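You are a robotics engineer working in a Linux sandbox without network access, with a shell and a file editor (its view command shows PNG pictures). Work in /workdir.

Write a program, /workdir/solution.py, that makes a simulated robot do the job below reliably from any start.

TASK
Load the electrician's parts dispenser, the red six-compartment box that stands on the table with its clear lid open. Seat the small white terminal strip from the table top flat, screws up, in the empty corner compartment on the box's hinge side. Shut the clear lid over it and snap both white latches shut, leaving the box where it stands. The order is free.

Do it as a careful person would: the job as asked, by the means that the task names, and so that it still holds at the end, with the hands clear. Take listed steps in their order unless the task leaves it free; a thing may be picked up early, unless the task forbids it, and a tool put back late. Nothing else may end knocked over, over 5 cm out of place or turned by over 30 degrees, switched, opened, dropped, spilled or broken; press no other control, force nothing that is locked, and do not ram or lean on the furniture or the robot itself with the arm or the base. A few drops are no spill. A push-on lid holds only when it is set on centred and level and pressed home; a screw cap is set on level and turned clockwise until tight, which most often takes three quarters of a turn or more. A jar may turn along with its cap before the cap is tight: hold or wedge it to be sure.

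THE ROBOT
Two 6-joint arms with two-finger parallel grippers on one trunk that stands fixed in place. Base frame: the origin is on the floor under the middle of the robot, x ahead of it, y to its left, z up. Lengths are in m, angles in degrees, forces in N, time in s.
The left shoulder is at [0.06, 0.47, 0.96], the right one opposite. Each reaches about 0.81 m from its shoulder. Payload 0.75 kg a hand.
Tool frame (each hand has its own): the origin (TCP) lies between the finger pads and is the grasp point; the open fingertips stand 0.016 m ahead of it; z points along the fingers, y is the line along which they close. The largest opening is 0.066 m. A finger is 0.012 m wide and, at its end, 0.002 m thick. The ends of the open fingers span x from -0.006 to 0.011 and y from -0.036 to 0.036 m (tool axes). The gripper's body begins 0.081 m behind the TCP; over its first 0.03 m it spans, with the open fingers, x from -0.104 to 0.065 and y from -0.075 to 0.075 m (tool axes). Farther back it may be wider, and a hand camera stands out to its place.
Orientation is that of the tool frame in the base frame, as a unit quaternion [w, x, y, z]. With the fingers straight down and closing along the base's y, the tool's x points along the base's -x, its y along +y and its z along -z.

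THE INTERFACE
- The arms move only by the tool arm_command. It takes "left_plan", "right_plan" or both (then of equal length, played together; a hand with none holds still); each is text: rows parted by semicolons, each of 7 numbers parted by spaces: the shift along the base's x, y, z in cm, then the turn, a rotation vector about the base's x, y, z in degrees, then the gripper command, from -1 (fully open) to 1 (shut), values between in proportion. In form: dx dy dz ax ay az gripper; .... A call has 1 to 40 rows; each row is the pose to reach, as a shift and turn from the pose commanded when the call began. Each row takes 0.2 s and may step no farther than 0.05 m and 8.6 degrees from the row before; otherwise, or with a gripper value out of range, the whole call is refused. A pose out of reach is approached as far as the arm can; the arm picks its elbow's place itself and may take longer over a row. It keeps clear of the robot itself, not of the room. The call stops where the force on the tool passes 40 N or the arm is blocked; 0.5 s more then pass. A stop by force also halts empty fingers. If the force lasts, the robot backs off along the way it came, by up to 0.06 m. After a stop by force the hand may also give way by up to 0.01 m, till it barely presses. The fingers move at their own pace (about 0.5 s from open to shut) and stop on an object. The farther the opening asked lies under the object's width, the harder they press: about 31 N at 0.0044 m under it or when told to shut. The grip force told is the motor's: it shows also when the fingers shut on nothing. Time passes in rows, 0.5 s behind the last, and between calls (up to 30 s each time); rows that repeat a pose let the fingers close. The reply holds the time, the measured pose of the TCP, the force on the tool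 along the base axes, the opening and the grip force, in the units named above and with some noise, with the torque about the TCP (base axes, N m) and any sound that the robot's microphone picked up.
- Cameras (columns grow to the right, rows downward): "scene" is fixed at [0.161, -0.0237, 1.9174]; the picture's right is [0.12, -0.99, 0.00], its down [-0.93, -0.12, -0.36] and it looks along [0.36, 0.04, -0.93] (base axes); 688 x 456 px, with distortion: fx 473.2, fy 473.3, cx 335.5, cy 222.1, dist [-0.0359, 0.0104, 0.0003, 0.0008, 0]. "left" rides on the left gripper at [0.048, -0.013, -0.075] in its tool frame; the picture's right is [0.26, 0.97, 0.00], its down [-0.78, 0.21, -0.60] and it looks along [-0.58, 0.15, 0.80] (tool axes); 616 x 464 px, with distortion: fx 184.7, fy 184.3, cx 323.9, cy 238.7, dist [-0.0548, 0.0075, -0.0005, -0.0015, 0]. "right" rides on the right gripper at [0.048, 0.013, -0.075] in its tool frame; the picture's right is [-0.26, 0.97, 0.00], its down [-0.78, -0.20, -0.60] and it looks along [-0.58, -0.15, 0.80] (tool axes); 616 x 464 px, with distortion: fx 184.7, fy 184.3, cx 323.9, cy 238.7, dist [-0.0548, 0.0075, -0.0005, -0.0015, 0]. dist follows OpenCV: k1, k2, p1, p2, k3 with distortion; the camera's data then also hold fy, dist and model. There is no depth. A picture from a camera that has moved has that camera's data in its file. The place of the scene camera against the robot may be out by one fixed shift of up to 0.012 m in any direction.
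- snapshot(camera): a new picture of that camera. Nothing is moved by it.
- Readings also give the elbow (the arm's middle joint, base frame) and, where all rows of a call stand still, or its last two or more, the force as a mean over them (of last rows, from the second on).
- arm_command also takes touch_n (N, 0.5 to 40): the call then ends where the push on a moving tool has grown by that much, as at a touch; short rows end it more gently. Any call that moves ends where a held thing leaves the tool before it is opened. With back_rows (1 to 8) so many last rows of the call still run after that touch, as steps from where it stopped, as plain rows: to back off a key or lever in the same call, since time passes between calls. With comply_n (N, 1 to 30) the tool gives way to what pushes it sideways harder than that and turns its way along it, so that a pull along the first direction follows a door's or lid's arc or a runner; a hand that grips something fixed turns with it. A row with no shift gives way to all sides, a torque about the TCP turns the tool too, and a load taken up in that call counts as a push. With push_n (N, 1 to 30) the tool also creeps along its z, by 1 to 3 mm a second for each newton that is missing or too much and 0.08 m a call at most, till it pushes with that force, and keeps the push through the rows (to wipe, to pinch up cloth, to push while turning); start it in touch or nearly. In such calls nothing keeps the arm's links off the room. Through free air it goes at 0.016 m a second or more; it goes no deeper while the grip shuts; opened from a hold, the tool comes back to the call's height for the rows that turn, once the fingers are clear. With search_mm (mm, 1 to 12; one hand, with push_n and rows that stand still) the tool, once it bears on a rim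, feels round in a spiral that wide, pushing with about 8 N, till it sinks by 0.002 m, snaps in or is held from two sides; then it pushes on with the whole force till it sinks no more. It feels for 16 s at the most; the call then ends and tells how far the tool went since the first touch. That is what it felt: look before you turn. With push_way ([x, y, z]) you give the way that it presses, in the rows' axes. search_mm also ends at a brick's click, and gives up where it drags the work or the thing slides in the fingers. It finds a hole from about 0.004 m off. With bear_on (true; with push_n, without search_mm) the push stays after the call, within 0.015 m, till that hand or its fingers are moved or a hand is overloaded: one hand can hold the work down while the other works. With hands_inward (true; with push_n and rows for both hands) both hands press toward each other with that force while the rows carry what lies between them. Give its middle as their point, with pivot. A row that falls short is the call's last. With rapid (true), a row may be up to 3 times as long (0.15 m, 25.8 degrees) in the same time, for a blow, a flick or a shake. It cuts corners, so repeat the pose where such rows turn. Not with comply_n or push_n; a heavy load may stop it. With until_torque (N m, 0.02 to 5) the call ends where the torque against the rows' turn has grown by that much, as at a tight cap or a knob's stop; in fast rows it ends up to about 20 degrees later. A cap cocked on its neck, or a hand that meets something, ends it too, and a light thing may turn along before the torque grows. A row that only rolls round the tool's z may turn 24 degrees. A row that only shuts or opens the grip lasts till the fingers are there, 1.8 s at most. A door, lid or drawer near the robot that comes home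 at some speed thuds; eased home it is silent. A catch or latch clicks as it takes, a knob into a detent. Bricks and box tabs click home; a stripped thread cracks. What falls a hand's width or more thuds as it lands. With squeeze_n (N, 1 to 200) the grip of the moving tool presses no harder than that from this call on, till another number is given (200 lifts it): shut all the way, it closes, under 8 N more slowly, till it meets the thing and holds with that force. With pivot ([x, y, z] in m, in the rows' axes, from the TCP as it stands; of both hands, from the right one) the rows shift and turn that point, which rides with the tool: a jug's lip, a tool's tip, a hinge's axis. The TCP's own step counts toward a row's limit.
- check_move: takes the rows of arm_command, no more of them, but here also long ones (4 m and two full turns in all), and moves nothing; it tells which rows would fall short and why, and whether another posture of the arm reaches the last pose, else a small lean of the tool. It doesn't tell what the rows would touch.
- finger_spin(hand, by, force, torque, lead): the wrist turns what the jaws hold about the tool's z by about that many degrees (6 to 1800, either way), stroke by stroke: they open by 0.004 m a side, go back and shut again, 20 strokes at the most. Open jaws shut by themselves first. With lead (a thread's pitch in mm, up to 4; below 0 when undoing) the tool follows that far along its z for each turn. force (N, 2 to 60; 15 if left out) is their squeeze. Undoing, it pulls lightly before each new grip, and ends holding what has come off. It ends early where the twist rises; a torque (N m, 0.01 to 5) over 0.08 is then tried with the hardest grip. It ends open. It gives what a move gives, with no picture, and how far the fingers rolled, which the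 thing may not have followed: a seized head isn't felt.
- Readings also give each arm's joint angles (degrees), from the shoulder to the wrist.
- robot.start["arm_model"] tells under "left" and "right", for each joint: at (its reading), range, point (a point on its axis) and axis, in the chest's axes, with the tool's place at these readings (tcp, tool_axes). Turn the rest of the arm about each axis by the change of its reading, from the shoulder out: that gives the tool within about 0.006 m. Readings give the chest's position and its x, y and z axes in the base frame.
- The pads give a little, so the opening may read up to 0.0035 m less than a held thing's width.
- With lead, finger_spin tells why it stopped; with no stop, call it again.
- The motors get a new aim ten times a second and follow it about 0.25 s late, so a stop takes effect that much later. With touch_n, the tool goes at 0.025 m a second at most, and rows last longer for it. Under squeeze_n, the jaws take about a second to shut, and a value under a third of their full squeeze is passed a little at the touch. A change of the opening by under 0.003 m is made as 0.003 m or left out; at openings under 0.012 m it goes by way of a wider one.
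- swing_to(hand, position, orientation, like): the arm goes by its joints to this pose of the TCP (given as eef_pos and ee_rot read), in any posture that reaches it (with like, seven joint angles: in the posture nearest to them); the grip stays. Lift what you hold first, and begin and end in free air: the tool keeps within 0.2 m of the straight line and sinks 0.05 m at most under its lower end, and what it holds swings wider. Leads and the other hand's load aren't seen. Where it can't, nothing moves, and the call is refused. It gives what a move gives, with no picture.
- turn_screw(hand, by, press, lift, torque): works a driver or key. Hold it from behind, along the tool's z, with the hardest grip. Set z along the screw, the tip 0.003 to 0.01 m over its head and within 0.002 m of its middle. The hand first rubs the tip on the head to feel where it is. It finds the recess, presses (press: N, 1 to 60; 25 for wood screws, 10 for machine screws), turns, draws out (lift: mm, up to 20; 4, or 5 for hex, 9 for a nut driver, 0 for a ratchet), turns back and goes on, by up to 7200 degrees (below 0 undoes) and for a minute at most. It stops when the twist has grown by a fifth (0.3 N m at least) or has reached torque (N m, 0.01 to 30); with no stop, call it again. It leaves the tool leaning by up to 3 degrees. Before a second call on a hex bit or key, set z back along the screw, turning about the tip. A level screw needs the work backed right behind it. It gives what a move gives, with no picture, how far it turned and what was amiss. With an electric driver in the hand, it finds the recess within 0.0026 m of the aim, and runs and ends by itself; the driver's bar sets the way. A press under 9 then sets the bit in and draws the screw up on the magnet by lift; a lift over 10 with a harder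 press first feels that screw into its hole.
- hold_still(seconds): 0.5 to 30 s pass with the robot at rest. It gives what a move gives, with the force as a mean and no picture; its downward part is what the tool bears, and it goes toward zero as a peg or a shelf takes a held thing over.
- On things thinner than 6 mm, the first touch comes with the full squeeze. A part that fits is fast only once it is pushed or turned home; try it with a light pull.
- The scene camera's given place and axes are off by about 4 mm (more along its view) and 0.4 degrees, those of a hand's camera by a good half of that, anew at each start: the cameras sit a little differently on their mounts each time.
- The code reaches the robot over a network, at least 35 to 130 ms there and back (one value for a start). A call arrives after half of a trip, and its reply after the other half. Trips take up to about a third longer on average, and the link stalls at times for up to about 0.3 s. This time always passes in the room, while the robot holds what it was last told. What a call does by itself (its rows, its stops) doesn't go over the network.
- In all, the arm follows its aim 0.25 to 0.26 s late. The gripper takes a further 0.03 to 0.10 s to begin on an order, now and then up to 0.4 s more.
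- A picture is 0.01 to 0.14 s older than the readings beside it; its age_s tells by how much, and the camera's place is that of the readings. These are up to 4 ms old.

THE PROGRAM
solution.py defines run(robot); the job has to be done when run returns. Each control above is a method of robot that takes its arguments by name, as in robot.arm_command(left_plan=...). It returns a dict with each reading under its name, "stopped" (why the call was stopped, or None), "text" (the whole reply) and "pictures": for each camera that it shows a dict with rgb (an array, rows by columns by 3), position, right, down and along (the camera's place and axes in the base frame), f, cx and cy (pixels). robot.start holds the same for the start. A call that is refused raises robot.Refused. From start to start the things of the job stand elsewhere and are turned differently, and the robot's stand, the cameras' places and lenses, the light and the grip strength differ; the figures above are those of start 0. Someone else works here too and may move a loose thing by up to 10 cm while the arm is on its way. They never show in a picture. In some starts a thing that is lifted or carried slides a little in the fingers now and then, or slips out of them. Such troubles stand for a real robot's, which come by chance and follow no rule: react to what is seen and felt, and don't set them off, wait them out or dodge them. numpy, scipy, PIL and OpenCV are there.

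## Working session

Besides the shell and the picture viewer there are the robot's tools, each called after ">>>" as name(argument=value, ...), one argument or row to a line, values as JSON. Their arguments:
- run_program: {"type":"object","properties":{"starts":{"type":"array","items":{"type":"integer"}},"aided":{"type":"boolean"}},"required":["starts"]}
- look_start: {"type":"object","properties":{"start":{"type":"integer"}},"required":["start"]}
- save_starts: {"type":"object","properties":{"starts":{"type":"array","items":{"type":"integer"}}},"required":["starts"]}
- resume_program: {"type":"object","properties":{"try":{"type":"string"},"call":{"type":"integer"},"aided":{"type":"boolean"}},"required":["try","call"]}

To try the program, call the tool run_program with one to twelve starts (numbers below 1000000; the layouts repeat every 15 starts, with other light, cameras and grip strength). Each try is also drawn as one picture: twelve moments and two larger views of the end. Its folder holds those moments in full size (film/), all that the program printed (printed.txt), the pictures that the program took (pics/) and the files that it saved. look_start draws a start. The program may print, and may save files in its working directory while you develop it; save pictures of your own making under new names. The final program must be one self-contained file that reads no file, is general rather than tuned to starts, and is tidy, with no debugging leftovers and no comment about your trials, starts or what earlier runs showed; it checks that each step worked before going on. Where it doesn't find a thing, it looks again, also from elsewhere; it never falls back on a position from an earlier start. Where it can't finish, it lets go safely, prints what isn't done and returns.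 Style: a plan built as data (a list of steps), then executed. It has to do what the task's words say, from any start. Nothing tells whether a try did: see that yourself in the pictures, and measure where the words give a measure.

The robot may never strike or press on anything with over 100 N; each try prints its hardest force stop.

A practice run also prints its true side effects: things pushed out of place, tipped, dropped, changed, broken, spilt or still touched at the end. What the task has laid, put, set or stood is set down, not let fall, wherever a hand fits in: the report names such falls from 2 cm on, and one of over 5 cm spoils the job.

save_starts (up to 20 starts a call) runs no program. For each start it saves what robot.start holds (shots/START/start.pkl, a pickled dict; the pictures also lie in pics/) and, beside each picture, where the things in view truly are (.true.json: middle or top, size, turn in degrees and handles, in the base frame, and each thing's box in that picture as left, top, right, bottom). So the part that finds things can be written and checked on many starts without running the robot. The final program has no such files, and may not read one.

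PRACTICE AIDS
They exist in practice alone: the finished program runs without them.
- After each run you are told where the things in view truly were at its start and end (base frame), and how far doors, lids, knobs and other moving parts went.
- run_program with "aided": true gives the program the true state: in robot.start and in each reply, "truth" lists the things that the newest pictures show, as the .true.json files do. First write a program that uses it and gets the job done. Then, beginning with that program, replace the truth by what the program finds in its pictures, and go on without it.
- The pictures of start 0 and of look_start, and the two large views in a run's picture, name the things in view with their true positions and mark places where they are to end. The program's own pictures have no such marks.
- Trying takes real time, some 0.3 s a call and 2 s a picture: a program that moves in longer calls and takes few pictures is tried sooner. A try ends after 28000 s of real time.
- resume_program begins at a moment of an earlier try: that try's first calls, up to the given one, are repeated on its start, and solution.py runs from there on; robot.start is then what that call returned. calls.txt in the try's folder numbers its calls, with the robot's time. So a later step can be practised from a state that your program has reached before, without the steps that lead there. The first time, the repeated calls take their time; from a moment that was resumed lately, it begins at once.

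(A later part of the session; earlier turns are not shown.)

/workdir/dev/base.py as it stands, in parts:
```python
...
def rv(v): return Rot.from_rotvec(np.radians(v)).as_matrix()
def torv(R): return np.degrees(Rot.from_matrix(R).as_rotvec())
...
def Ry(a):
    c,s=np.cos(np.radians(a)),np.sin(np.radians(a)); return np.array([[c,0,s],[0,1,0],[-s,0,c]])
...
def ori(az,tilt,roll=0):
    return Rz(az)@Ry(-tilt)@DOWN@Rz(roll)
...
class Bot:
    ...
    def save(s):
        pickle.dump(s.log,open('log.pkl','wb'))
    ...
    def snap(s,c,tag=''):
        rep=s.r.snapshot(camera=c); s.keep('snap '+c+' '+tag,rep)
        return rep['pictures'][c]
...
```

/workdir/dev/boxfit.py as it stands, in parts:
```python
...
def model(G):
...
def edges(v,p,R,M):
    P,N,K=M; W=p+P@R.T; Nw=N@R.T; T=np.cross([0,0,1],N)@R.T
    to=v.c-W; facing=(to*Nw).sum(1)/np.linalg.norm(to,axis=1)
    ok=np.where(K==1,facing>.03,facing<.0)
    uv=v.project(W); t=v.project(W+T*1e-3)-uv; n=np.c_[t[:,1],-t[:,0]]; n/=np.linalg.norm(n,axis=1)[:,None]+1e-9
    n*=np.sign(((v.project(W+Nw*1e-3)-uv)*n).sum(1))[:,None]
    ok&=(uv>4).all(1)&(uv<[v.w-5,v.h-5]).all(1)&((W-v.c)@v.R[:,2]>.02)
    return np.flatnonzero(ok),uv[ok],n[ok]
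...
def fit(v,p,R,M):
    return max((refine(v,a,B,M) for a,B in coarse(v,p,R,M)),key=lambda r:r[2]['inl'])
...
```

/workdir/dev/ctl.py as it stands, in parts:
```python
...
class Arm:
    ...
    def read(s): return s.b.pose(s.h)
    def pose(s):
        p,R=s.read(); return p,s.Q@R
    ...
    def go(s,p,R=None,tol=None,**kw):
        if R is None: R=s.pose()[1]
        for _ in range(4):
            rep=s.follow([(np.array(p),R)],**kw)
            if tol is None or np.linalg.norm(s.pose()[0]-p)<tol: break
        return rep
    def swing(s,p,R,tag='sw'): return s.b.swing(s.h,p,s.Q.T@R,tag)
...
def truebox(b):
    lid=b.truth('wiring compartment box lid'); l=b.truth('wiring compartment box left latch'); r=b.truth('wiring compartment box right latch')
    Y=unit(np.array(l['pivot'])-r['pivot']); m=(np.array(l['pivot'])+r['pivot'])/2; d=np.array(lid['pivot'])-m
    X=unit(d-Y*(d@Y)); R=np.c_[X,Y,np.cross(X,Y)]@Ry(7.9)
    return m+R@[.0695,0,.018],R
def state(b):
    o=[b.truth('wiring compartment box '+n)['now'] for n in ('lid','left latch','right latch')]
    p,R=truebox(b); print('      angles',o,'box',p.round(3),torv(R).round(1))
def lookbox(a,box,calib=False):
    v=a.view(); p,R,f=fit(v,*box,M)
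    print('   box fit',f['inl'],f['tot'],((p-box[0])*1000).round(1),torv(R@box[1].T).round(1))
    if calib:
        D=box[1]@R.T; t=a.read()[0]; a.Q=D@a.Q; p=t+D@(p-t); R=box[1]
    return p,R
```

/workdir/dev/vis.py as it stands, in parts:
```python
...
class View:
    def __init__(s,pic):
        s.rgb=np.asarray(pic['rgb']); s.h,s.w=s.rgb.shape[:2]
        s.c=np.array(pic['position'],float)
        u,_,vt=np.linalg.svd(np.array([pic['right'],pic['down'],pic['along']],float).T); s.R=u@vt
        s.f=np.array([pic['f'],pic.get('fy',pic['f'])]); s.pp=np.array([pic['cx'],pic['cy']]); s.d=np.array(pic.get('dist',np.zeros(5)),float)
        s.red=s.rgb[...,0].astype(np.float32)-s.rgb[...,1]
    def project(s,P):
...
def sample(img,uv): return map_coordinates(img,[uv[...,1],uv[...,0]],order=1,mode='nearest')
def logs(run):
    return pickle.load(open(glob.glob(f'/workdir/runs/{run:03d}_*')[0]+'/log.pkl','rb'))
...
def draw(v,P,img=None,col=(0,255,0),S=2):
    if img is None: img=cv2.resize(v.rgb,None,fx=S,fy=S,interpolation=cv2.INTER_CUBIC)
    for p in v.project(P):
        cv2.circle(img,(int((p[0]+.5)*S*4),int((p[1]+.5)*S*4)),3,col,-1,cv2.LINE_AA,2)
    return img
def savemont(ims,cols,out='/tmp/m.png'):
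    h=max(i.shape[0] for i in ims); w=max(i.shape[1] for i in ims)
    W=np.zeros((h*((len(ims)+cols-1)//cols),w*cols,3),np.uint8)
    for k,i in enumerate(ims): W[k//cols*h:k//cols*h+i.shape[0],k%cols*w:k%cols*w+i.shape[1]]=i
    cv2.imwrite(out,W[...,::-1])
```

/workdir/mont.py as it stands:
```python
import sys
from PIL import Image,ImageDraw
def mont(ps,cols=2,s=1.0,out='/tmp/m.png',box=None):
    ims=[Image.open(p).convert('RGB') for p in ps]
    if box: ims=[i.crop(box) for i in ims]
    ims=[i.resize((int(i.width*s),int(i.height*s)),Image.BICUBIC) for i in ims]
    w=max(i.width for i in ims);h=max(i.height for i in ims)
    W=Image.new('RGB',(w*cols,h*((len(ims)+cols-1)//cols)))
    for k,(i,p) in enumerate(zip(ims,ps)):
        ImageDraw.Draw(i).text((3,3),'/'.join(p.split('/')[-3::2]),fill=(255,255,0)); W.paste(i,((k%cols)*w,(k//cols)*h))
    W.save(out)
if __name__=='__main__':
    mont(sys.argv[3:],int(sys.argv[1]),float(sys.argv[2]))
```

```bash
cd /workdir; cat dev/boxfit.py; cat dev/ctl.py; cat dev/e5.py; cat dev/e6.py; cat dev/mk.sh
```

```text
from vis import *
from scipy.optimize import least_squares
G=dict(hx=.07,hy=.1,H=.04,wall=.0027,div=.0012,yd=.0326,xd=0.,dz=-.0005,r=.006,taper=.0007)
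def model(G):
    "edge samples: point, outward normal, kind (0 top edge, 1 bottom edge)"
    P=[];N=[];K=[]
    def seg(a,b,n,k,m):
        for t in np.linspace(0,1,m): P.append(np.array(a)*(1-t)+np.array(b)*t);N.append(n);K.append(k)
    hx,hy,w,d,yd,xd,dz=G['hx'],G['hy'],G['wall'],G['div'],G['yd'],G['xd'],G['dz']; m=.009
    for z,k,t in((0,0,0),(-G['H'],1,G['taper'])):
        seg([-hx+t,-hy+m,z],[-hx+t,hy-m,z],[-1,0,0],k,36)
        if k: seg([hx-t,-hy+m,z],[hx-t,hy-m,z],[1,0,0],k,36)
        else:
            seg([hx,-.038,z],[hx,.038,z],[1,0,0],k,18)
            for s in(-1,1): seg([hx,s*.082,z],[hx,s*(hy-m),z],[1,0,0],k,3)
        for s in(-1,1): seg([-hx+m,s*(hy-t),z],[hx-m,s*(hy-t),z],[0,s,0],k,26)
    for s in(-1,1):
        for a,b in((-hy+m,-yd-.005),(-yd+.005,yd-.005),(yd+.005,hy-m)):
            seg([xd+s*d,a,dz],[xd+s*d,b,dz],[s,0,0],2,10)
            seg([s*(hx-w),a,0],[s*(hx-w),b,0],[-s,0,0],3,10)
        for a,b in((-hx+m,-.005),(.005,hx-m)):
            for y in(-yd,yd): seg([a,y+s*d,dz],[b,y+s*d,dz],[0,s,0],2,10)
            seg([a,s*(hy-w),0],[b,s*(hy-w),0],[0,-s,0],3,10)
    return np.array(P),np.array(N,float),np.array(K)
def edges(v,p,R,M):
    P,N,K=M; W=p+P@R.T; Nw=N@R.T; T=np.cross([0,0,1],N)@R.T
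    to=v.c-W; facing=(to*Nw).sum(1)/np.linalg.norm(to,axis=1)
    ok=np.where(K==1,facing>.03,facing<.0)
    uv=v.project(W); t=v.project(W+T*1e-3)-uv; n=np.c_[t[:,1],-t[:,0]]; n/=np.linalg.norm(n,axis=1)[:,None]+1e-9
    n*=np.sign(((v.project(W+Nw*1e-3)-uv)*n).sum(1))[:,None]
    ok&=(uv>4).all(1)&(uv<[v.w-5,v.h-5]).all(1)&((W-v.c)@v.R[:,2]>.02)
    return np.flatnonzero(ok),uv[ok],n[ok]
def match(v,uv,n,K,reach):
    s=np.arange(-reach-2,reach+2.01,.5); pts=uv[:,None]+n[:,None]*s[None,:,None]
    pr=sample(v.red,pts); g=(pr[:,:-2]-pr[:,2:])[:,3:-3]; s=s[4:-4]
    ins=pr[:,1:-7]; out=sample(v.rgb[...,0].astype(np.float32),pts)[:,8:]; outg=sample(v.rgb[...,1].astype(np.float32),pts)[:,8:]
    outred=(out-outg)/(out+outg+10)
    good=np.where((K<2)[:,None],(outred<.3)&(outg>55),outred>.3)
    g2=g*good; j=(g2*(1-.3*np.abs(s)/reach)).argmax(1); i=np.arange(len(j)); jj=np.clip(j,1,len(s)-2)
    a,b,c=g[i,jj-1],g[i,jj],g[i,jj+1]; off=np.clip((a-c)/(2*(a-2*b+c)-1e-9),-1,1)*.5
    return uv+n*(s[jj]+off)[:,None],g2[i,j]>8
def moved(p,R,x): return p+x[:3],rv(x[3:])@R
def refine(v,p,R,M,reaches=(14,10,7,5,3,3,2,2),sig=(.03,8)):
    p0,R0=p,R
    for reach in reaches:
        i,uv,n=edges(v,p,R,M); m,ok=match(v,uv,n,M[2][i],reach); tot=len(i); i,m,n=i[ok],m[ok],n[ok]
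        def res(x):
            a,B=moved(p,R,x); return ((v.project(a+M[0][i]@B.T)-m)*n).sum(1)
        x=np.zeros(6); st=np.r_[[1e-4]*3,[.05]*3]; r0=res(x); J=np.stack([(res(np.eye(6)[k]*st[k])-r0)/st[k] for k in range(6)],1)
        Wp=np.diag(1/np.repeat(sig,3)**2); e=np.r_[p-p0,torv(R@R0.T)]
        for _ in range(6):
            w=1/(1+((r0+J@x)/(.25*reach))**2)/(.3*reach)**2/3
            x=-np.linalg.solve(J.T@(J*w[:,None])+Wp,J.T@(w*r0)+Wp@e)
        r=res(x); p,R=moved(p,R,x)
    return p,R,dict(i=i,m=m,n=n,r=r,inl=int((abs(r)<1).sum()),tot=tot)
def coarse(v,p,R,M,span=45):
    i,uv,n=edges(v,p,R,M); D=gaussian_filter(np.clip(v.red,0,110),2.); gy,gx=np.gradient(D)
    o=np.stack(np.meshgrid(*[np.arange(-span,span+1,3.)]*2),-1).reshape(-1,2); pts=uv[None]+o[:,None]
    sc=-(sample(gx,pts)*n[:,0]+sample(gy,pts)*n[:,1]).sum(1); out=[]
    c=uv.mean(0)
    for _ in range(4):
        k=sc.argmax(); a,b=v.rays([c,c+o[k]]); Q=Rot.align_vectors([b],[a])[0].as_matrix()
        out.append((v.c+Q@(p-v.c),Q@R)); sc[np.linalg.norm(o-o[k],axis=1)<10]=-1e9
    return out
def fit(v,p,R,M):
    return max((refine(v,a,B,M) for a,B in coarse(v,p,R,M)),key=lambda r:r[2]['inl'])
if __name__=='__main__':
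    RB=Ry(5.7)@Rz(.4); pB=np.array([.5815,.124,.908])+RB[:,2]*.02
    S=[]
    for run,ids in((4,[2,4,6,8,13,15]),(3,[2,4,6])):
        L=logs(run)
        for k in ids:
            (c,pic),=L[k][1]['pictures'].items(); S.append([View(pic),pB,RB,L[k][1],c])
    M=model(G)
    for s in S: s[1],s[2],_=fit(s[0],pB,RB,M)
    keys=['hx','H','wall','div','yd','xd','dz','taper']
    for it in range(5):
        M=model(G); I=[]
        for s in S: s[1],s[2],inf=refine(s[0],s[1],s[2],M,(4,3,3)); I.append(inf)
        def res(x):
            g=dict(G); g.update(zip(keys,x[:len(keys)])); P=model(g)[0]; o=[]
            for k,(s,f) in enumerate(zip(S,I)):
                a,B=moved(s[1],s[2],x[len(keys)+6*k:][:6]); o.append(((s[0].project(a+P[f['i']]@B.T)-f['m'])*f['n']).sum(1))
            return np.concatenate(o)
        r=least_squares(res,np.r_[[G[k] for k in keys],np.zeros(6*len(S))],loss='cauchy',f_scale=.5,x_scale='jac',max_nfev=15)
        G.update(zip(keys,r.x))
        for k,s in enumerate(S): s[1],s[2]=moved(s[1],s[2],r.x[len(keys)+6*k:][:6])
    print({k:round(float(x),5) for k,x in G.items()}); M=model(G); ims=[]
    for s in S:
        v=s[0]; p,R,f=refine(v,s[1],s[2],M,(3,2,2)); h=s[4]; d=s[3].get('read') or None
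        print(h,f['inl'],f['tot'],'dp',(p-pB)*1000,'dr',torv(R@RB.T),'rms',np.median(abs(f['r'])).round(2))
        i,uv,n=edges(v,p,R,M); im=draw(v,p+M[0][i]@R.T,col=(0,0,255)); draw(v,p+M[0][f['i'][abs(f['r'])<1]]@R.T,im); ims.append(im[:600,250:1050])
    savemont([ims[k] for k in(1,3,4,7)],2)
    pickle.dump([(s[1],s[2]) for s in S],open('/tmp/fits.pkl','wb'))
from boxfit import *
def slerp(A,B,t): return rv(torv(B@A.T)*t)@A
class Arm:
    TOL=np.array([.05,.12,.12,.1,.12,.2])
    def __init__(s,bot,h):
        s.b=bot; s.h=h; s.Q=np.eye(3); s.adapt=np.zeros((2,6))
    def read(s): return s.b.pose(s.h)
    def pose(s):
        p,R=s.read(); return p,s.Q@R
    def ik(s,p,R): return ik(s.h,p,s.Q.T@R)
    def lead(s,q,way):
        r=np.hypot(*(fk(s.h,q)[0]-sh(s.h))[:2])
        mid=np.array([0,-.3-1.85*r,-.55,0,0,0]); half=np.array([.18,.35+1.3*r,.45,.17,.3,.3])
        return mid+way*half+np.where(way>0,s.adapt[1],s.adapt[0])
    def follow(s,path,g=None,step=.02,astep=5,hold=0,learn=True,tag='',**kw):
        b=s.b; h=s.h
        if g is not None: b.grip[h]=g
        poses=[s.pose()]
        for p,R in path:
            p0,R0=poses[-1]; n=max(1,int(np.ceil(max(np.linalg.norm(p-p0)/step,np.linalg.norm(torv(R@R0.T))/astep))))
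            poses+=[(p0+(p-p0)*t,slerp(R0,R,t)) for t in np.arange(1,n+1)/n]
        Q=[s.ik(p,R) for p,R in poses]
        assert all(q is not None for q in Q),'out of reach'
        qc=ik(h,*b.cmd[h]); cmds=[]; ref=Q[0].copy(); way=np.zeros(6)
        for k,q in enumerate(Q[1:]):
            go=abs(q-ref)>s.TOL; way=np.where(go,np.sign(q-ref),way); ref=np.where(go,q,ref)
            qc=np.where(way!=0,q+s.lead(q,way),qc); cmds.append(fk(h,qc))
        cmds+=[cmds[-1]]*hold
        for a in range(0,len(cmds),40):
            p0,R0=b.cmd[h]; part=cmds[a:a+40]
            plan=';'.join(' '.join('%.3f'%x for x in [*((p-p0)*100),*torv(R@R0.T),b.grip[h]]) for p,R in part)
            rep=b.r.arm_command(**{h+'_plan':plan},**kw); b.cmd[h]=part[-1]; b.keep(tag,rep,hand=h,way=way,goal=Q[-1])
            if rep['stopped']: break
        q=ik(h,*s.read())
        if rep['stopped'] and q is not None: b.cmd[h]=fk(h,q+s.lead(q,way))
        elif learn and q is not None:
            e=np.clip(Q[-1]-q,-.6,.6)*.6; s.adapt[1]+=e*(way>0); s.adapt[0]+=e*(way<0)
        p,R=s.pose(); r=rep
        ex=[l for l in r['text'].split('\n') if not l.startswith(('time_s','left_','right_','chest','left joints','right joints'))]
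        print(len(b.log)-1,tag,h[0],r['time_s'],'err',np.round((p-poses[-1][0])*1000,1),np.round(torv(R@poses[-1][1].T),1),'F',r[h+'_contact_force'],'w',r[h+'_gripper_width'],r['stopped'] or '',ex or '')
        return rep
    def go(s,p,R=None,tol=None,**kw):
        if R is None: R=s.pose()[1]
        for _ in range(4):
            rep=s.follow([(np.array(p),R)],**kw)
            if tol is None or np.linalg.norm(s.pose()[0]-p)<tol: break
        return rep
    def swing(s,p,R,tag='sw'): return s.b.swing(s.h,p,s.Q.T@R,tag)
    def view(s):
        v=View(s.b.snap(s.h)); t=s.read()[0]; v.c=t+s.Q@(v.c-t); v.R=s.Q@v.R; return v
M=model(G)
def truebox(b):
    lid=b.truth('wiring compartment box lid'); l=b.truth('wiring compartment box left latch'); r=b.truth('wiring compartment box right latch')
    Y=unit(np.array(l['pivot'])-r['pivot']); m=(np.array(l['pivot'])+r['pivot'])/2; d=np.array(lid['pivot'])-m
    X=unit(d-Y*(d@Y)); R=np.c_[X,Y,np.cross(X,Y)]@Ry(7.9)
    return m+R@[.0695,0,.018],R
def state(b):
    o=[b.truth('wiring compartment box '+n)['now'] for n in ('lid','left latch','right latch')]
    p,R=truebox(b); print('      angles',o,'box',p.round(3),torv(R).round(1))
def lookbox(a,box,calib=False):
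    v=a.view(); p,R,f=fit(v,*box,M)
    print('   box fit',f['inl'],f['tot'],((p-box[0])*1000).round(1),torv(R@box[1].T).round(1))
    if calib:
        D=box[1]@R.T; t=a.read()[0]; a.Q=D@a.Q; p=t+D@(p-t); R=box[1]
    return p,R
def gw(w): return float(np.clip(1-2*w/.066,-1,1))
def run(robot):
    b=Bot(robot); a=Arm(b,'left')
    try:
        box=truebox(b); state(b)
        pB,RB=box
        a.swing(pB+[-.11,.06,.14],ori(-48,33,180))
        pB,RB=box=lookbox(a,box,True)
        def lidpose(ang,off=0,y=.085,r=.115):
            Lr=Ry(ang); tip=pB+RB@(np.array([.071,0,.0015])+Lr@[-r,y,off])
            z=RB@ori(-68,68)[:,2]; n=RB@Lr[:,2]; yy=-unit(n-z*(n@z)); return tip-.016*z,np.c_[np.cross(yy,z),yy,z]
        p,R=lidpose(92); 
        a.go(pB+[-.06,.16,.16],g=gw(.044),tag='via',step=.03)
        a.go(p-R[:,2]*.06,R,tag='pre',step=.03,tol=.004); box=pB,RB=lookbox(a,box)
        a.go(*lidpose(92),tag='in',step=.01); state(b); b.snap('left')
        a.follow([lidpose(x) for x in (88,84,80)],g=gw(.024),step=.01,tag='80'); state(b)
        for lo,hi in ((75,55),(50,30),(25,15),(12,8)):
            a.follow([lidpose(x,.012+.0015) for x in np.arange(lo,hi-1,-4)],step=.01,tag=str(hi)); state(b)
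        b.snap('left')
        a.follow([lidpose(8,.0135,y=.125)],step=.005,tag='out'); state(b); b.snap('left')
        p,R=a.pose(); a.go(p+[-.03,.02,.08],tag='up',step=.03,g=1)
        b.snap('scene'); state(b)
    finally: b.save()
def gw(w): return float(np.clip(1-2*w/.066,-1,1))
TIP=np.array([.002,0,.016])
def run(robot):
    b=Bot(robot); a=Arm(b,'left'); b.grip['left']=1
    try:
        box=truebox(b); state(b)
        pB,RB=box
        Rt=ori(-5,35,90)
        a.swing(pB+[-.12,.062,.10],RB@Rt)
        pB,RB=box=lookbox(a,box,True)
        for y in (.062,-.062):
            def at(ang,v,u): 
                tip=pB+RB@(np.array([-.0705,y,-.018])+Ry(-ang)@[v,0,u]); R=RB@Rt; return tip-R@TIP,R
            p,R=at(45,-.002,.027); a.go(p+[-.025,0,.04],R,tag='pre',tol=.002); pB,RB=box=lookbox(a,box)
            a.go(*at(45,-.002,.034),tag='near',step=.005); b.snap('left'); state(b)
            for ang in (45,38,30,22,15,10,5,0,-5,-10):
                a.go(*at(ang,-.002,.025),tag='a%d'%ang,step=.003,learn=False); state(b)
            b.snap('left')
            p,R=a.pose(); a.go(p+[-.01,0,.05],tag='up'); state(b); b.snap('left')
    finally: b.save()
#!/bin/bash
# join the development files into one program
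for f in "$@"; do sed -e '/^from \(base\|vis\|boxfit\|strip\|ctl\) import/d' -e "/^if __name__/,\$d" $f; done > ../solution.py
```

```bash
cd /workdir; cat dev/e7.py; cat runs/009_start0/printed.txt | head -40; ls runs/009_start0 runs/009_start0/pics; cat runs/007_start0/calls.txt; cat shots/0/pics/*scene*.true.json | head -150
```

```text
def run(robot):
    b=Bot(robot); a=Arm(b,'left'); b.grip['left']=1
    try:
        box=truebox(b); state(b)
        pB,RB=box
        Rt=ori(-8,35,180)
        a.swing(pB+[-.12,.02,.11],Rt); b.snap('left')
        for y in (.062,-.062):
            a.go(pB+[-.125,y,.04],Rt); b.snap('left')
            a.go(pB+[-.125,y,.015],Rt); b.snap('left')
            a.go(pB+[-.125,y,.04],Rt)
        a.go(pB+[-.08,0,.06],Rt); b.snap('left')
    finally: b.save()
      angles [-0.0, 45.5, 45.3] box [0.582 0.12  0.927] [3.2 0.  0. ]
1 sw l t 22.8 [0.4595, 0.1432, 1.0289] lag [-2.   3.2 -8.6] F [-10.6, 12.2, -3.3] w 0.0 q [  47.3   13.7   84.5  -25.4   57.3 -131. ]  
3  l 24.2 err [ 0.2 -0.2  1.1] [-0.3  0.3 -0.2] F [10.6, -12.3, -0.3] w 0.0  
5  l 25.2 err [ 0.7 -0.6  1.3] [-0.6 -0.1  0.2] F [1.0, -0.3, 6.8] w 0.0  
7  l 26.3 err [-0.2 -1.7  0.8] [-0.3 -0.1 -0.2] F [2.2, 0.3, -8.6] w 0.0  
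8  l 28.2 err [-1.3  0.9 -1.7] [-0.1  0.1  0.7] F [-9.6, 15.0, -2.5] w 0.0  
10  l 29.5 err [-0.2 -0.6 -1.2] [ 0.3 -0.   0.2] F [1.1, -2.2, 6.4] w 0.0  
12  l 30.5 err [-0.5 -0.4 -0.8] [0.  0.2 0.3] F [0.6, -0.4, -7.1] w 0.0  
13  l 31.8 err [-0.7  0.  -2.7] [ 0.1  0.3 -0. ] F [13.6, -14.6, 0.6] w 0.0  
runs/009_start0:
calls.txt
film
film.png
log.pkl
pics
printed.txt
solution.py

runs/009_start0/pics:
023_left.json
023_left.png
026_left.json
026_left.png
028_left.json
028_left.png
031_left.json
031_left.png
034_left.json
034_left.png
037_left.json
037_left.png
1 2.2 s swing_to
2 2.3 s snapshot
3 4.2 s arm_command
4 6.6 s arm_command
5 6.7 s snapshot
6 8.8 s arm_command
7 8.8 s snapshot
8 10.0 s arm_command
9 11.8 s arm_command
10 13.9 s arm_command
11 15.1 s arm_command
12 16.3 s arm_command
13 16.3 s snapshot
14 18.7 s arm_command
15 18.8 s snapshot
16 20.0 s arm_command
17 20.0 s snapshot
{"time_s": 0.0, "things": [{"name": "terminal strip", "centre": [0.432, -0.13, 0.887], "size": [0.06, 0.018, 0.015], "yaw": -64.0, "tilt": 0, "foot_top_z": [0.88, 0.895], "box": [386, 274, 413, 290]}, {"name": "empty corner of the wiring compartment box", "top": [0.616, 0.059, 0.888], "size": [0.056, 0.056], "yaw": -90.0}, {"name": "wiring compartment box lid", "centre": [0.67, 0.124, 0.995], "handles": [[0.68, 0.124, 1.072]], "moves": "turns", "axis": [-0.01, 1.0, 0.0], "pivot": [0.657, 0.124, 0.923], "now": 91.9, "shut_open": [0.0, 92.0], "box": [249, 125, 345, 175]}, {"name": "wiring compartment box left latch", "centre": [0.498, 0.185, 0.928], "handles": [[0.488, 0.185, 0.93]], "moves": "turns", "axis": [0.01, -1.0, 0.0], "pivot": [0.515, 0.185, 0.918], "now": 45.5, "shut_open": [0.0, 80.0], "box": [254, 226, 270, 238]}, {"name": "wiring compartment box right latch", "centre": [0.499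, 0.061, 0.928], "handles": [[0.489, 0.061, 0.93]], "moves": "turns", "axis": [0.01, -1.0, 0.0], "pivot": [0.515, 0.061, 0.918], "now": 45.3, "shut_open": [0.0, 80.0], "box": [310, 232, 324, 244]}, {"name": "voltage pen switch", "centre": [0.498, 0.322, 0.903], "handles": [[0.498, 0.322, 0.904]], "moves": "slides", "axis": [0.27, -0.96, -0.01], "now": 0.0, "shut_open": [0.0, 0.01]}, {"name": "voltage pen", "centre": [0.51, 0.281, 0.889], "size": [0.157, 0.02, 0.018], "yaw": -74.0, "tilt": 0, "foot_top_z": [0.88, 0.899], "box": [190, 220, 248, 233]}, {"name": "cartridge fuse", "centre": [0.548, 0.126, 0.899], "size": [0.038, 0.011, 0.009], "yaw": -87.0, "tilt": 6, "foot_top_z": [0.894, 0.904], "box": [284, 215, 302, 220]}, {"name": "wire connector", "centre": [0.553, 0.055, 0.9], "size": [0.024, 0.02, 0.012], "yaw": -97.0, "tilt": 6, "foot_top_z": [0.893, 0.907], "box": [318, 214, 330, 225]}, {"name": "wiring compartment box", "centre": [0.583, 0.124, 0.908], "size": [0.2, 0.14, 0.042], "yaw": -90.0, "tilt": 6, "foot_top_z": [0.88, 0.936], "box": [246, 166, 342, 237]}, {"name": "cartridge fuse", "centre": [0.617, 0.186, 0.892], "size": [0.038, 0.011, 0.009], "yaw": -88.0, "tilt": 6, "foot_top_z": [0.887, 0.897], "box": [264, 186, 281, 192]}, {"name": "wire connector", "centre": [0.617, 0.12, 0.893], "size": [0.024, 0.02, 0.012], "yaw": -86.0, "tilt": 6, "foot_top_z": [0.886, 0.9], "box": [295, 187, 306, 197]}]}
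```

View /workdir/start0/pics/000_scene.png

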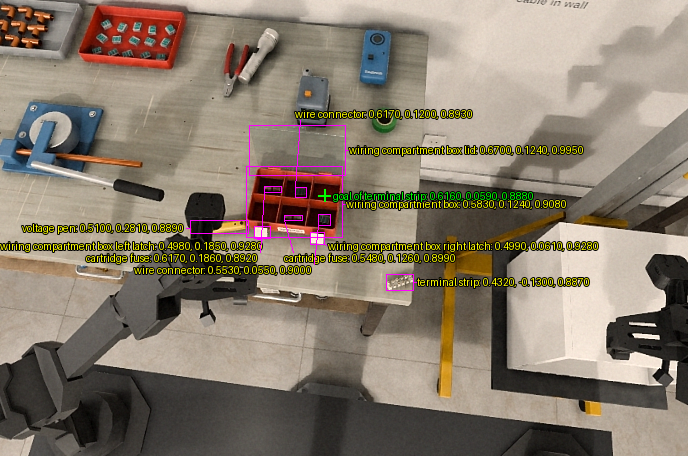

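```bash
cd /workdir; python3 mont.py 2 1.3 runs/009_start0/pics/0{23,26,28,31,34,37}_left.png
```

```text
(no output)
```

View /tmp/m.png

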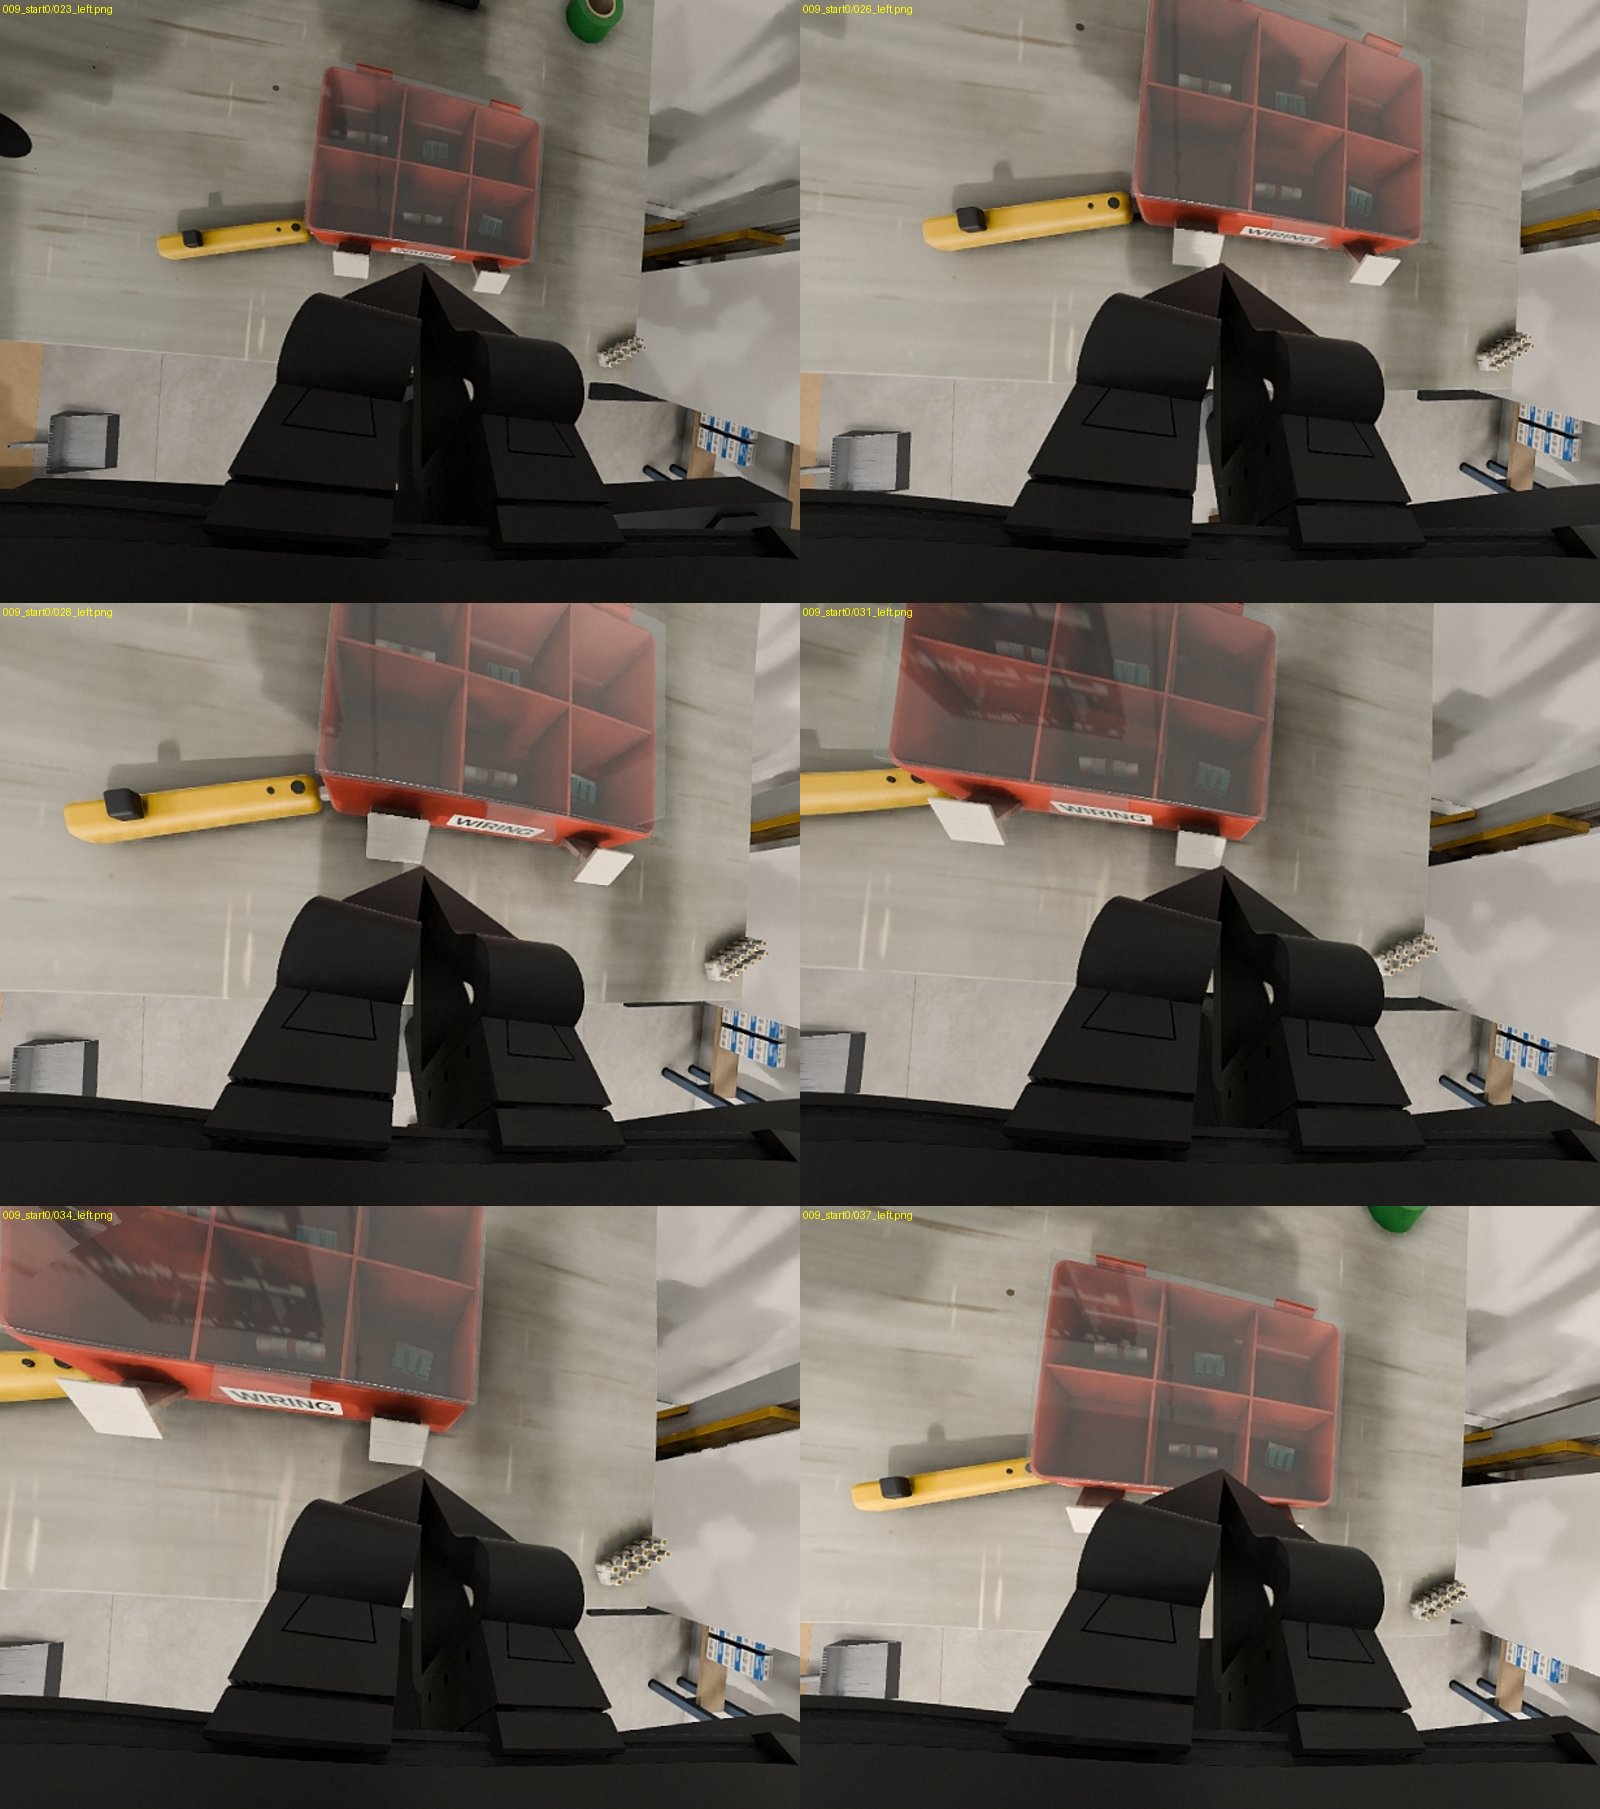

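```bash
cd /workdir/dev; cat > an6.py <<'E'
from boxfit import *
import boxfit
def match(v,uv,n,K,reach):
    s=np.arange(-reach-2,reach+2.01,.5); pts=uv[:,None]+n[:,None]*s[None,:,None]
    r=sample(v.R_,pts); gr=sample(v.G_,pts); pr=r-gr
    g=(pr[:,:-2]-pr[:,2:])[:,3:-3]; s=s[4:-4]
    ratio=pr/(r+gr+10); out=ratio[:,8:]; ins=ratio[:,1:-7]
    good=np.where((K<2)[:,None],(out<.55*ins)&(out<.2)&(gr[:,8:]>45),out>.08)&(ins>.12)
    g2=g*good; j=(np.minimum(g2,30+.1*g2)*(1-.3*np.abs(s)/reach)).argmax(1); i=np.arange(len(j)); jj=np.clip(j,1,len(s)-2)
    a,b,c=g[i,jj-1],g[i,jj],g[i,jj+1]; off=np.clip((a-c)/(2*(a-2*b+c)-1e-9),-1,1)*.5
    return uv+n*(s[jj]+off)[:,None],g2[i,j]>5
boxfit.match=match
M=model(G); L=logs(9); ims=[]
pB=np.array([.582,.120,.927]); RB=rv([3.2,0,0])
for tag,d in L:
    if tag.startswith('snap'):
        v=View(d['pictures']['left']); v.R_=v.rgb[...,0].astype(np.float32); v.G_=v.rgb[...,1].astype(np.float32)
        t=time.time(); p,R,f=fit(v,pB,RB,M)
        print(f['inl'],f['tot'],(p-pB)*1000,torv(R@RB.T),np.median(abs(f['r'])).round(2),time.time()-t)
        i,uv,n=edges(v,p,R,M); im=draw(v,p+M[0][i]@R.T,col=(0,0,255)); draw(v,p+M[0][f['i'][abs(f['r'])<1]]@R.T,im); ims.append(im[:520,100:1100])
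savemont(ims,2)
E
python3 an6.py
```

```text
149 212 [ -9.1146   3.2703 -15.2536] [-0.7826  2.5031 -0.9231] 0.25 0.3281259536743164
147 205 [ -5.1372   7.604  -13.6503] [-0.9222  2.0863  0.0146] 0.21 0.41146111488342285
134 177 [ -2.7693   8.9452 -13.168 ] [-0.8461  1.9178  0.3246] 0.24 0.3113574981689453
122 176 [ -3.6502   6.2794 -17.4064] [-0.2918  2.6127 -0.7074] 0.26 0.3118748664855957
102 136 [ -1.9987   7.6858 -16.832 ] [ 0.0132  2.1066 -0.2417] 0.2 0.26814699172973633
153 212 [ -4.9768   6.0194 -13.2277] [-0.8871  2.4595 -0.6799] 0.12 0.23807263374328613
```

View /tmp/m.png

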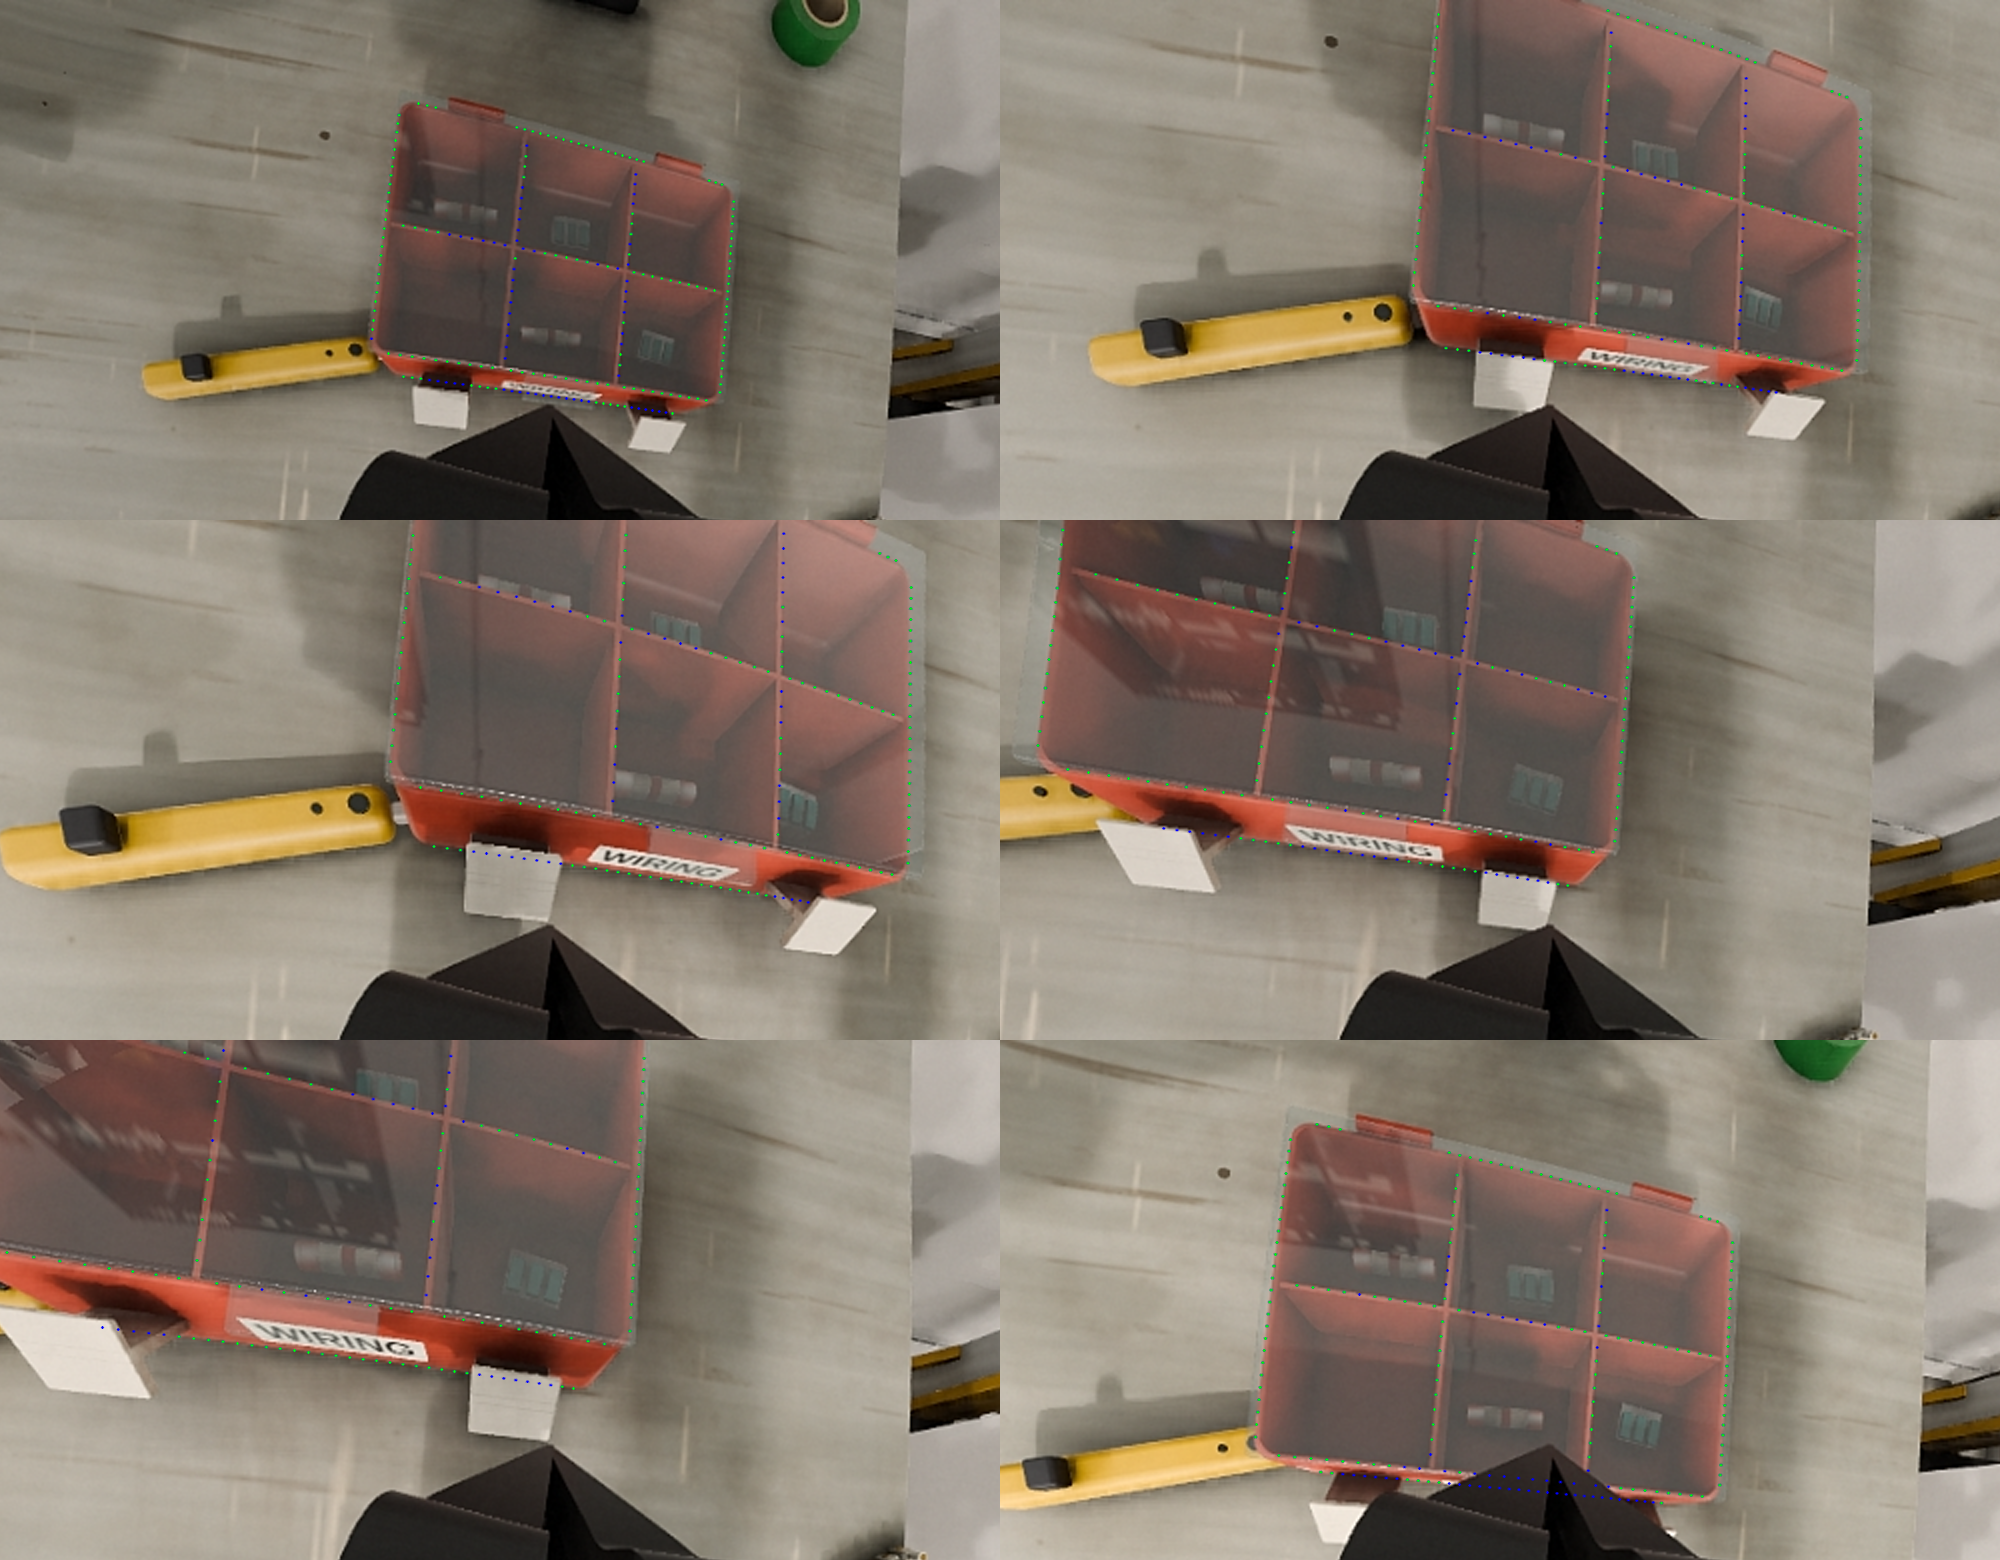

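```bash
cd /workdir/dev; python3 - <<'E'
s=open('boxfit.py').read()
a=s.index('def match'); b=s.index('def moved')
n=open('an6.py').read(); n=n[n.index('def match'):n.index('boxfit.match')]
open('boxfit.py','w').write(s[:a]+n+s[b:])
s=open('vis.py').read()
s=s.replace("s.red=s.rgb[...,0].astype(np.float32)-s.rgb[...,1]","s.R_=s.rgb[...,0].astype(np.float32); s.G_=s.rgb[...,1].astype(np.float32); s.red=s.R_-s.G_")
open('vis.py','w').write(s)
E
python3 boxfit.py
cat > e8.py <<'E'
def gw(w): return float(np.clip(1-2*w/.066,-1,1))
TIP=np.array([.002,0,.016])
def run(robot):
    b=Bot(robot); a=Arm(b,'left'); b.grip['left']=1
    try:
        box=truebox(b); state(b)
        pB,RB=box
        Rt=ori(-8,35,180)
        a.swing(pB+[-.12,-.04,.09],Rt)
        pB,RB=box=lookbox(a,box,True)
        for y in (-.062,.062):
            def at(ang,v,u,dz=0): 
                tip=pB+RB@(np.array([-.0705,y,-.018+dz])+Ry(-ang)@[v,0,u]); return tip-Rt@TIP,Rt
            p,R=at(45,-.002,.027); a.go(p+[-.025,0,.03],R,tag='pre',tol=.002); pB,RB=box=lookbox(a,box)
            a.go(*at(45,-.002,.036),tag='near',step=.005); pB,RB=box=lookbox(a,box); state(b)
            for ang in (45,38,30,22,15,10,5,0,-5,-10):
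                a.go(*at(ang,-.002,.026),tag='a%d'%ang,step=.003,learn=False); state(b)
                if ang in (45,30,15,0): b.snap('left')
            b.snap('left')
            p,R=a.pose(); a.go(p+[-.01,0,.05],tag='up'); state(b); b.snap('left')
    finally: b.save()
E
./mk.sh base.py vis.py boxfit.py ctl.py e8.py
```

```text
{'hx': 0.06995, 'hy': 0.1, 'H': 0.0396, 'wall': 0.00274, 'div': 0.00131, 'yd': 0.03258, 'xd': -9e-05, 'dz': -0.00056, 'r': 0.006, 'taper': 0.00082}
left 189 219 dp [ -5.0687 -13.3449   3.8164] dr [-2.6468  0.5971 -2.1131] rms 0.12
left 163 212 dp [ 1.4014 -1.7527 -3.8067] dr [-2.4439  1.2498 -1.8308] rms 0.13
left 125 182 dp [ 2.7113  2.3695 -4.2057] dr [-2.6243  1.0597 -1.7058] rms 0.09
left 92 182 dp [ 4.4423  4.4142 -4.44  ] dr [-2.4862  1.0283 -2.215 ] rms 0.11
right 134 207 dp [16.0836 -5.7369  8.3846] dr [ 2.5821  1.5956 -3.1982] rms 0.17
right 165 232 dp [12.8434 -0.0894  8.8789] dr [ 2.4622  1.7015 -2.861 ] rms 0.19
left 180 212 dp [  0.2724 -12.7582  -0.2147] dr [-2.3358  2.0037 -2.2113] rms 0.1
left 182 210 dp [ 7.1473 -3.6975 -0.0565] dr [-2.2675  1.6587 -1.6364] rms 0.11
left 162 175 dp [ 9.4672 -0.4812  0.5373] dr [-2.0525  1.4317 -1.3599] rms 0.16
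```

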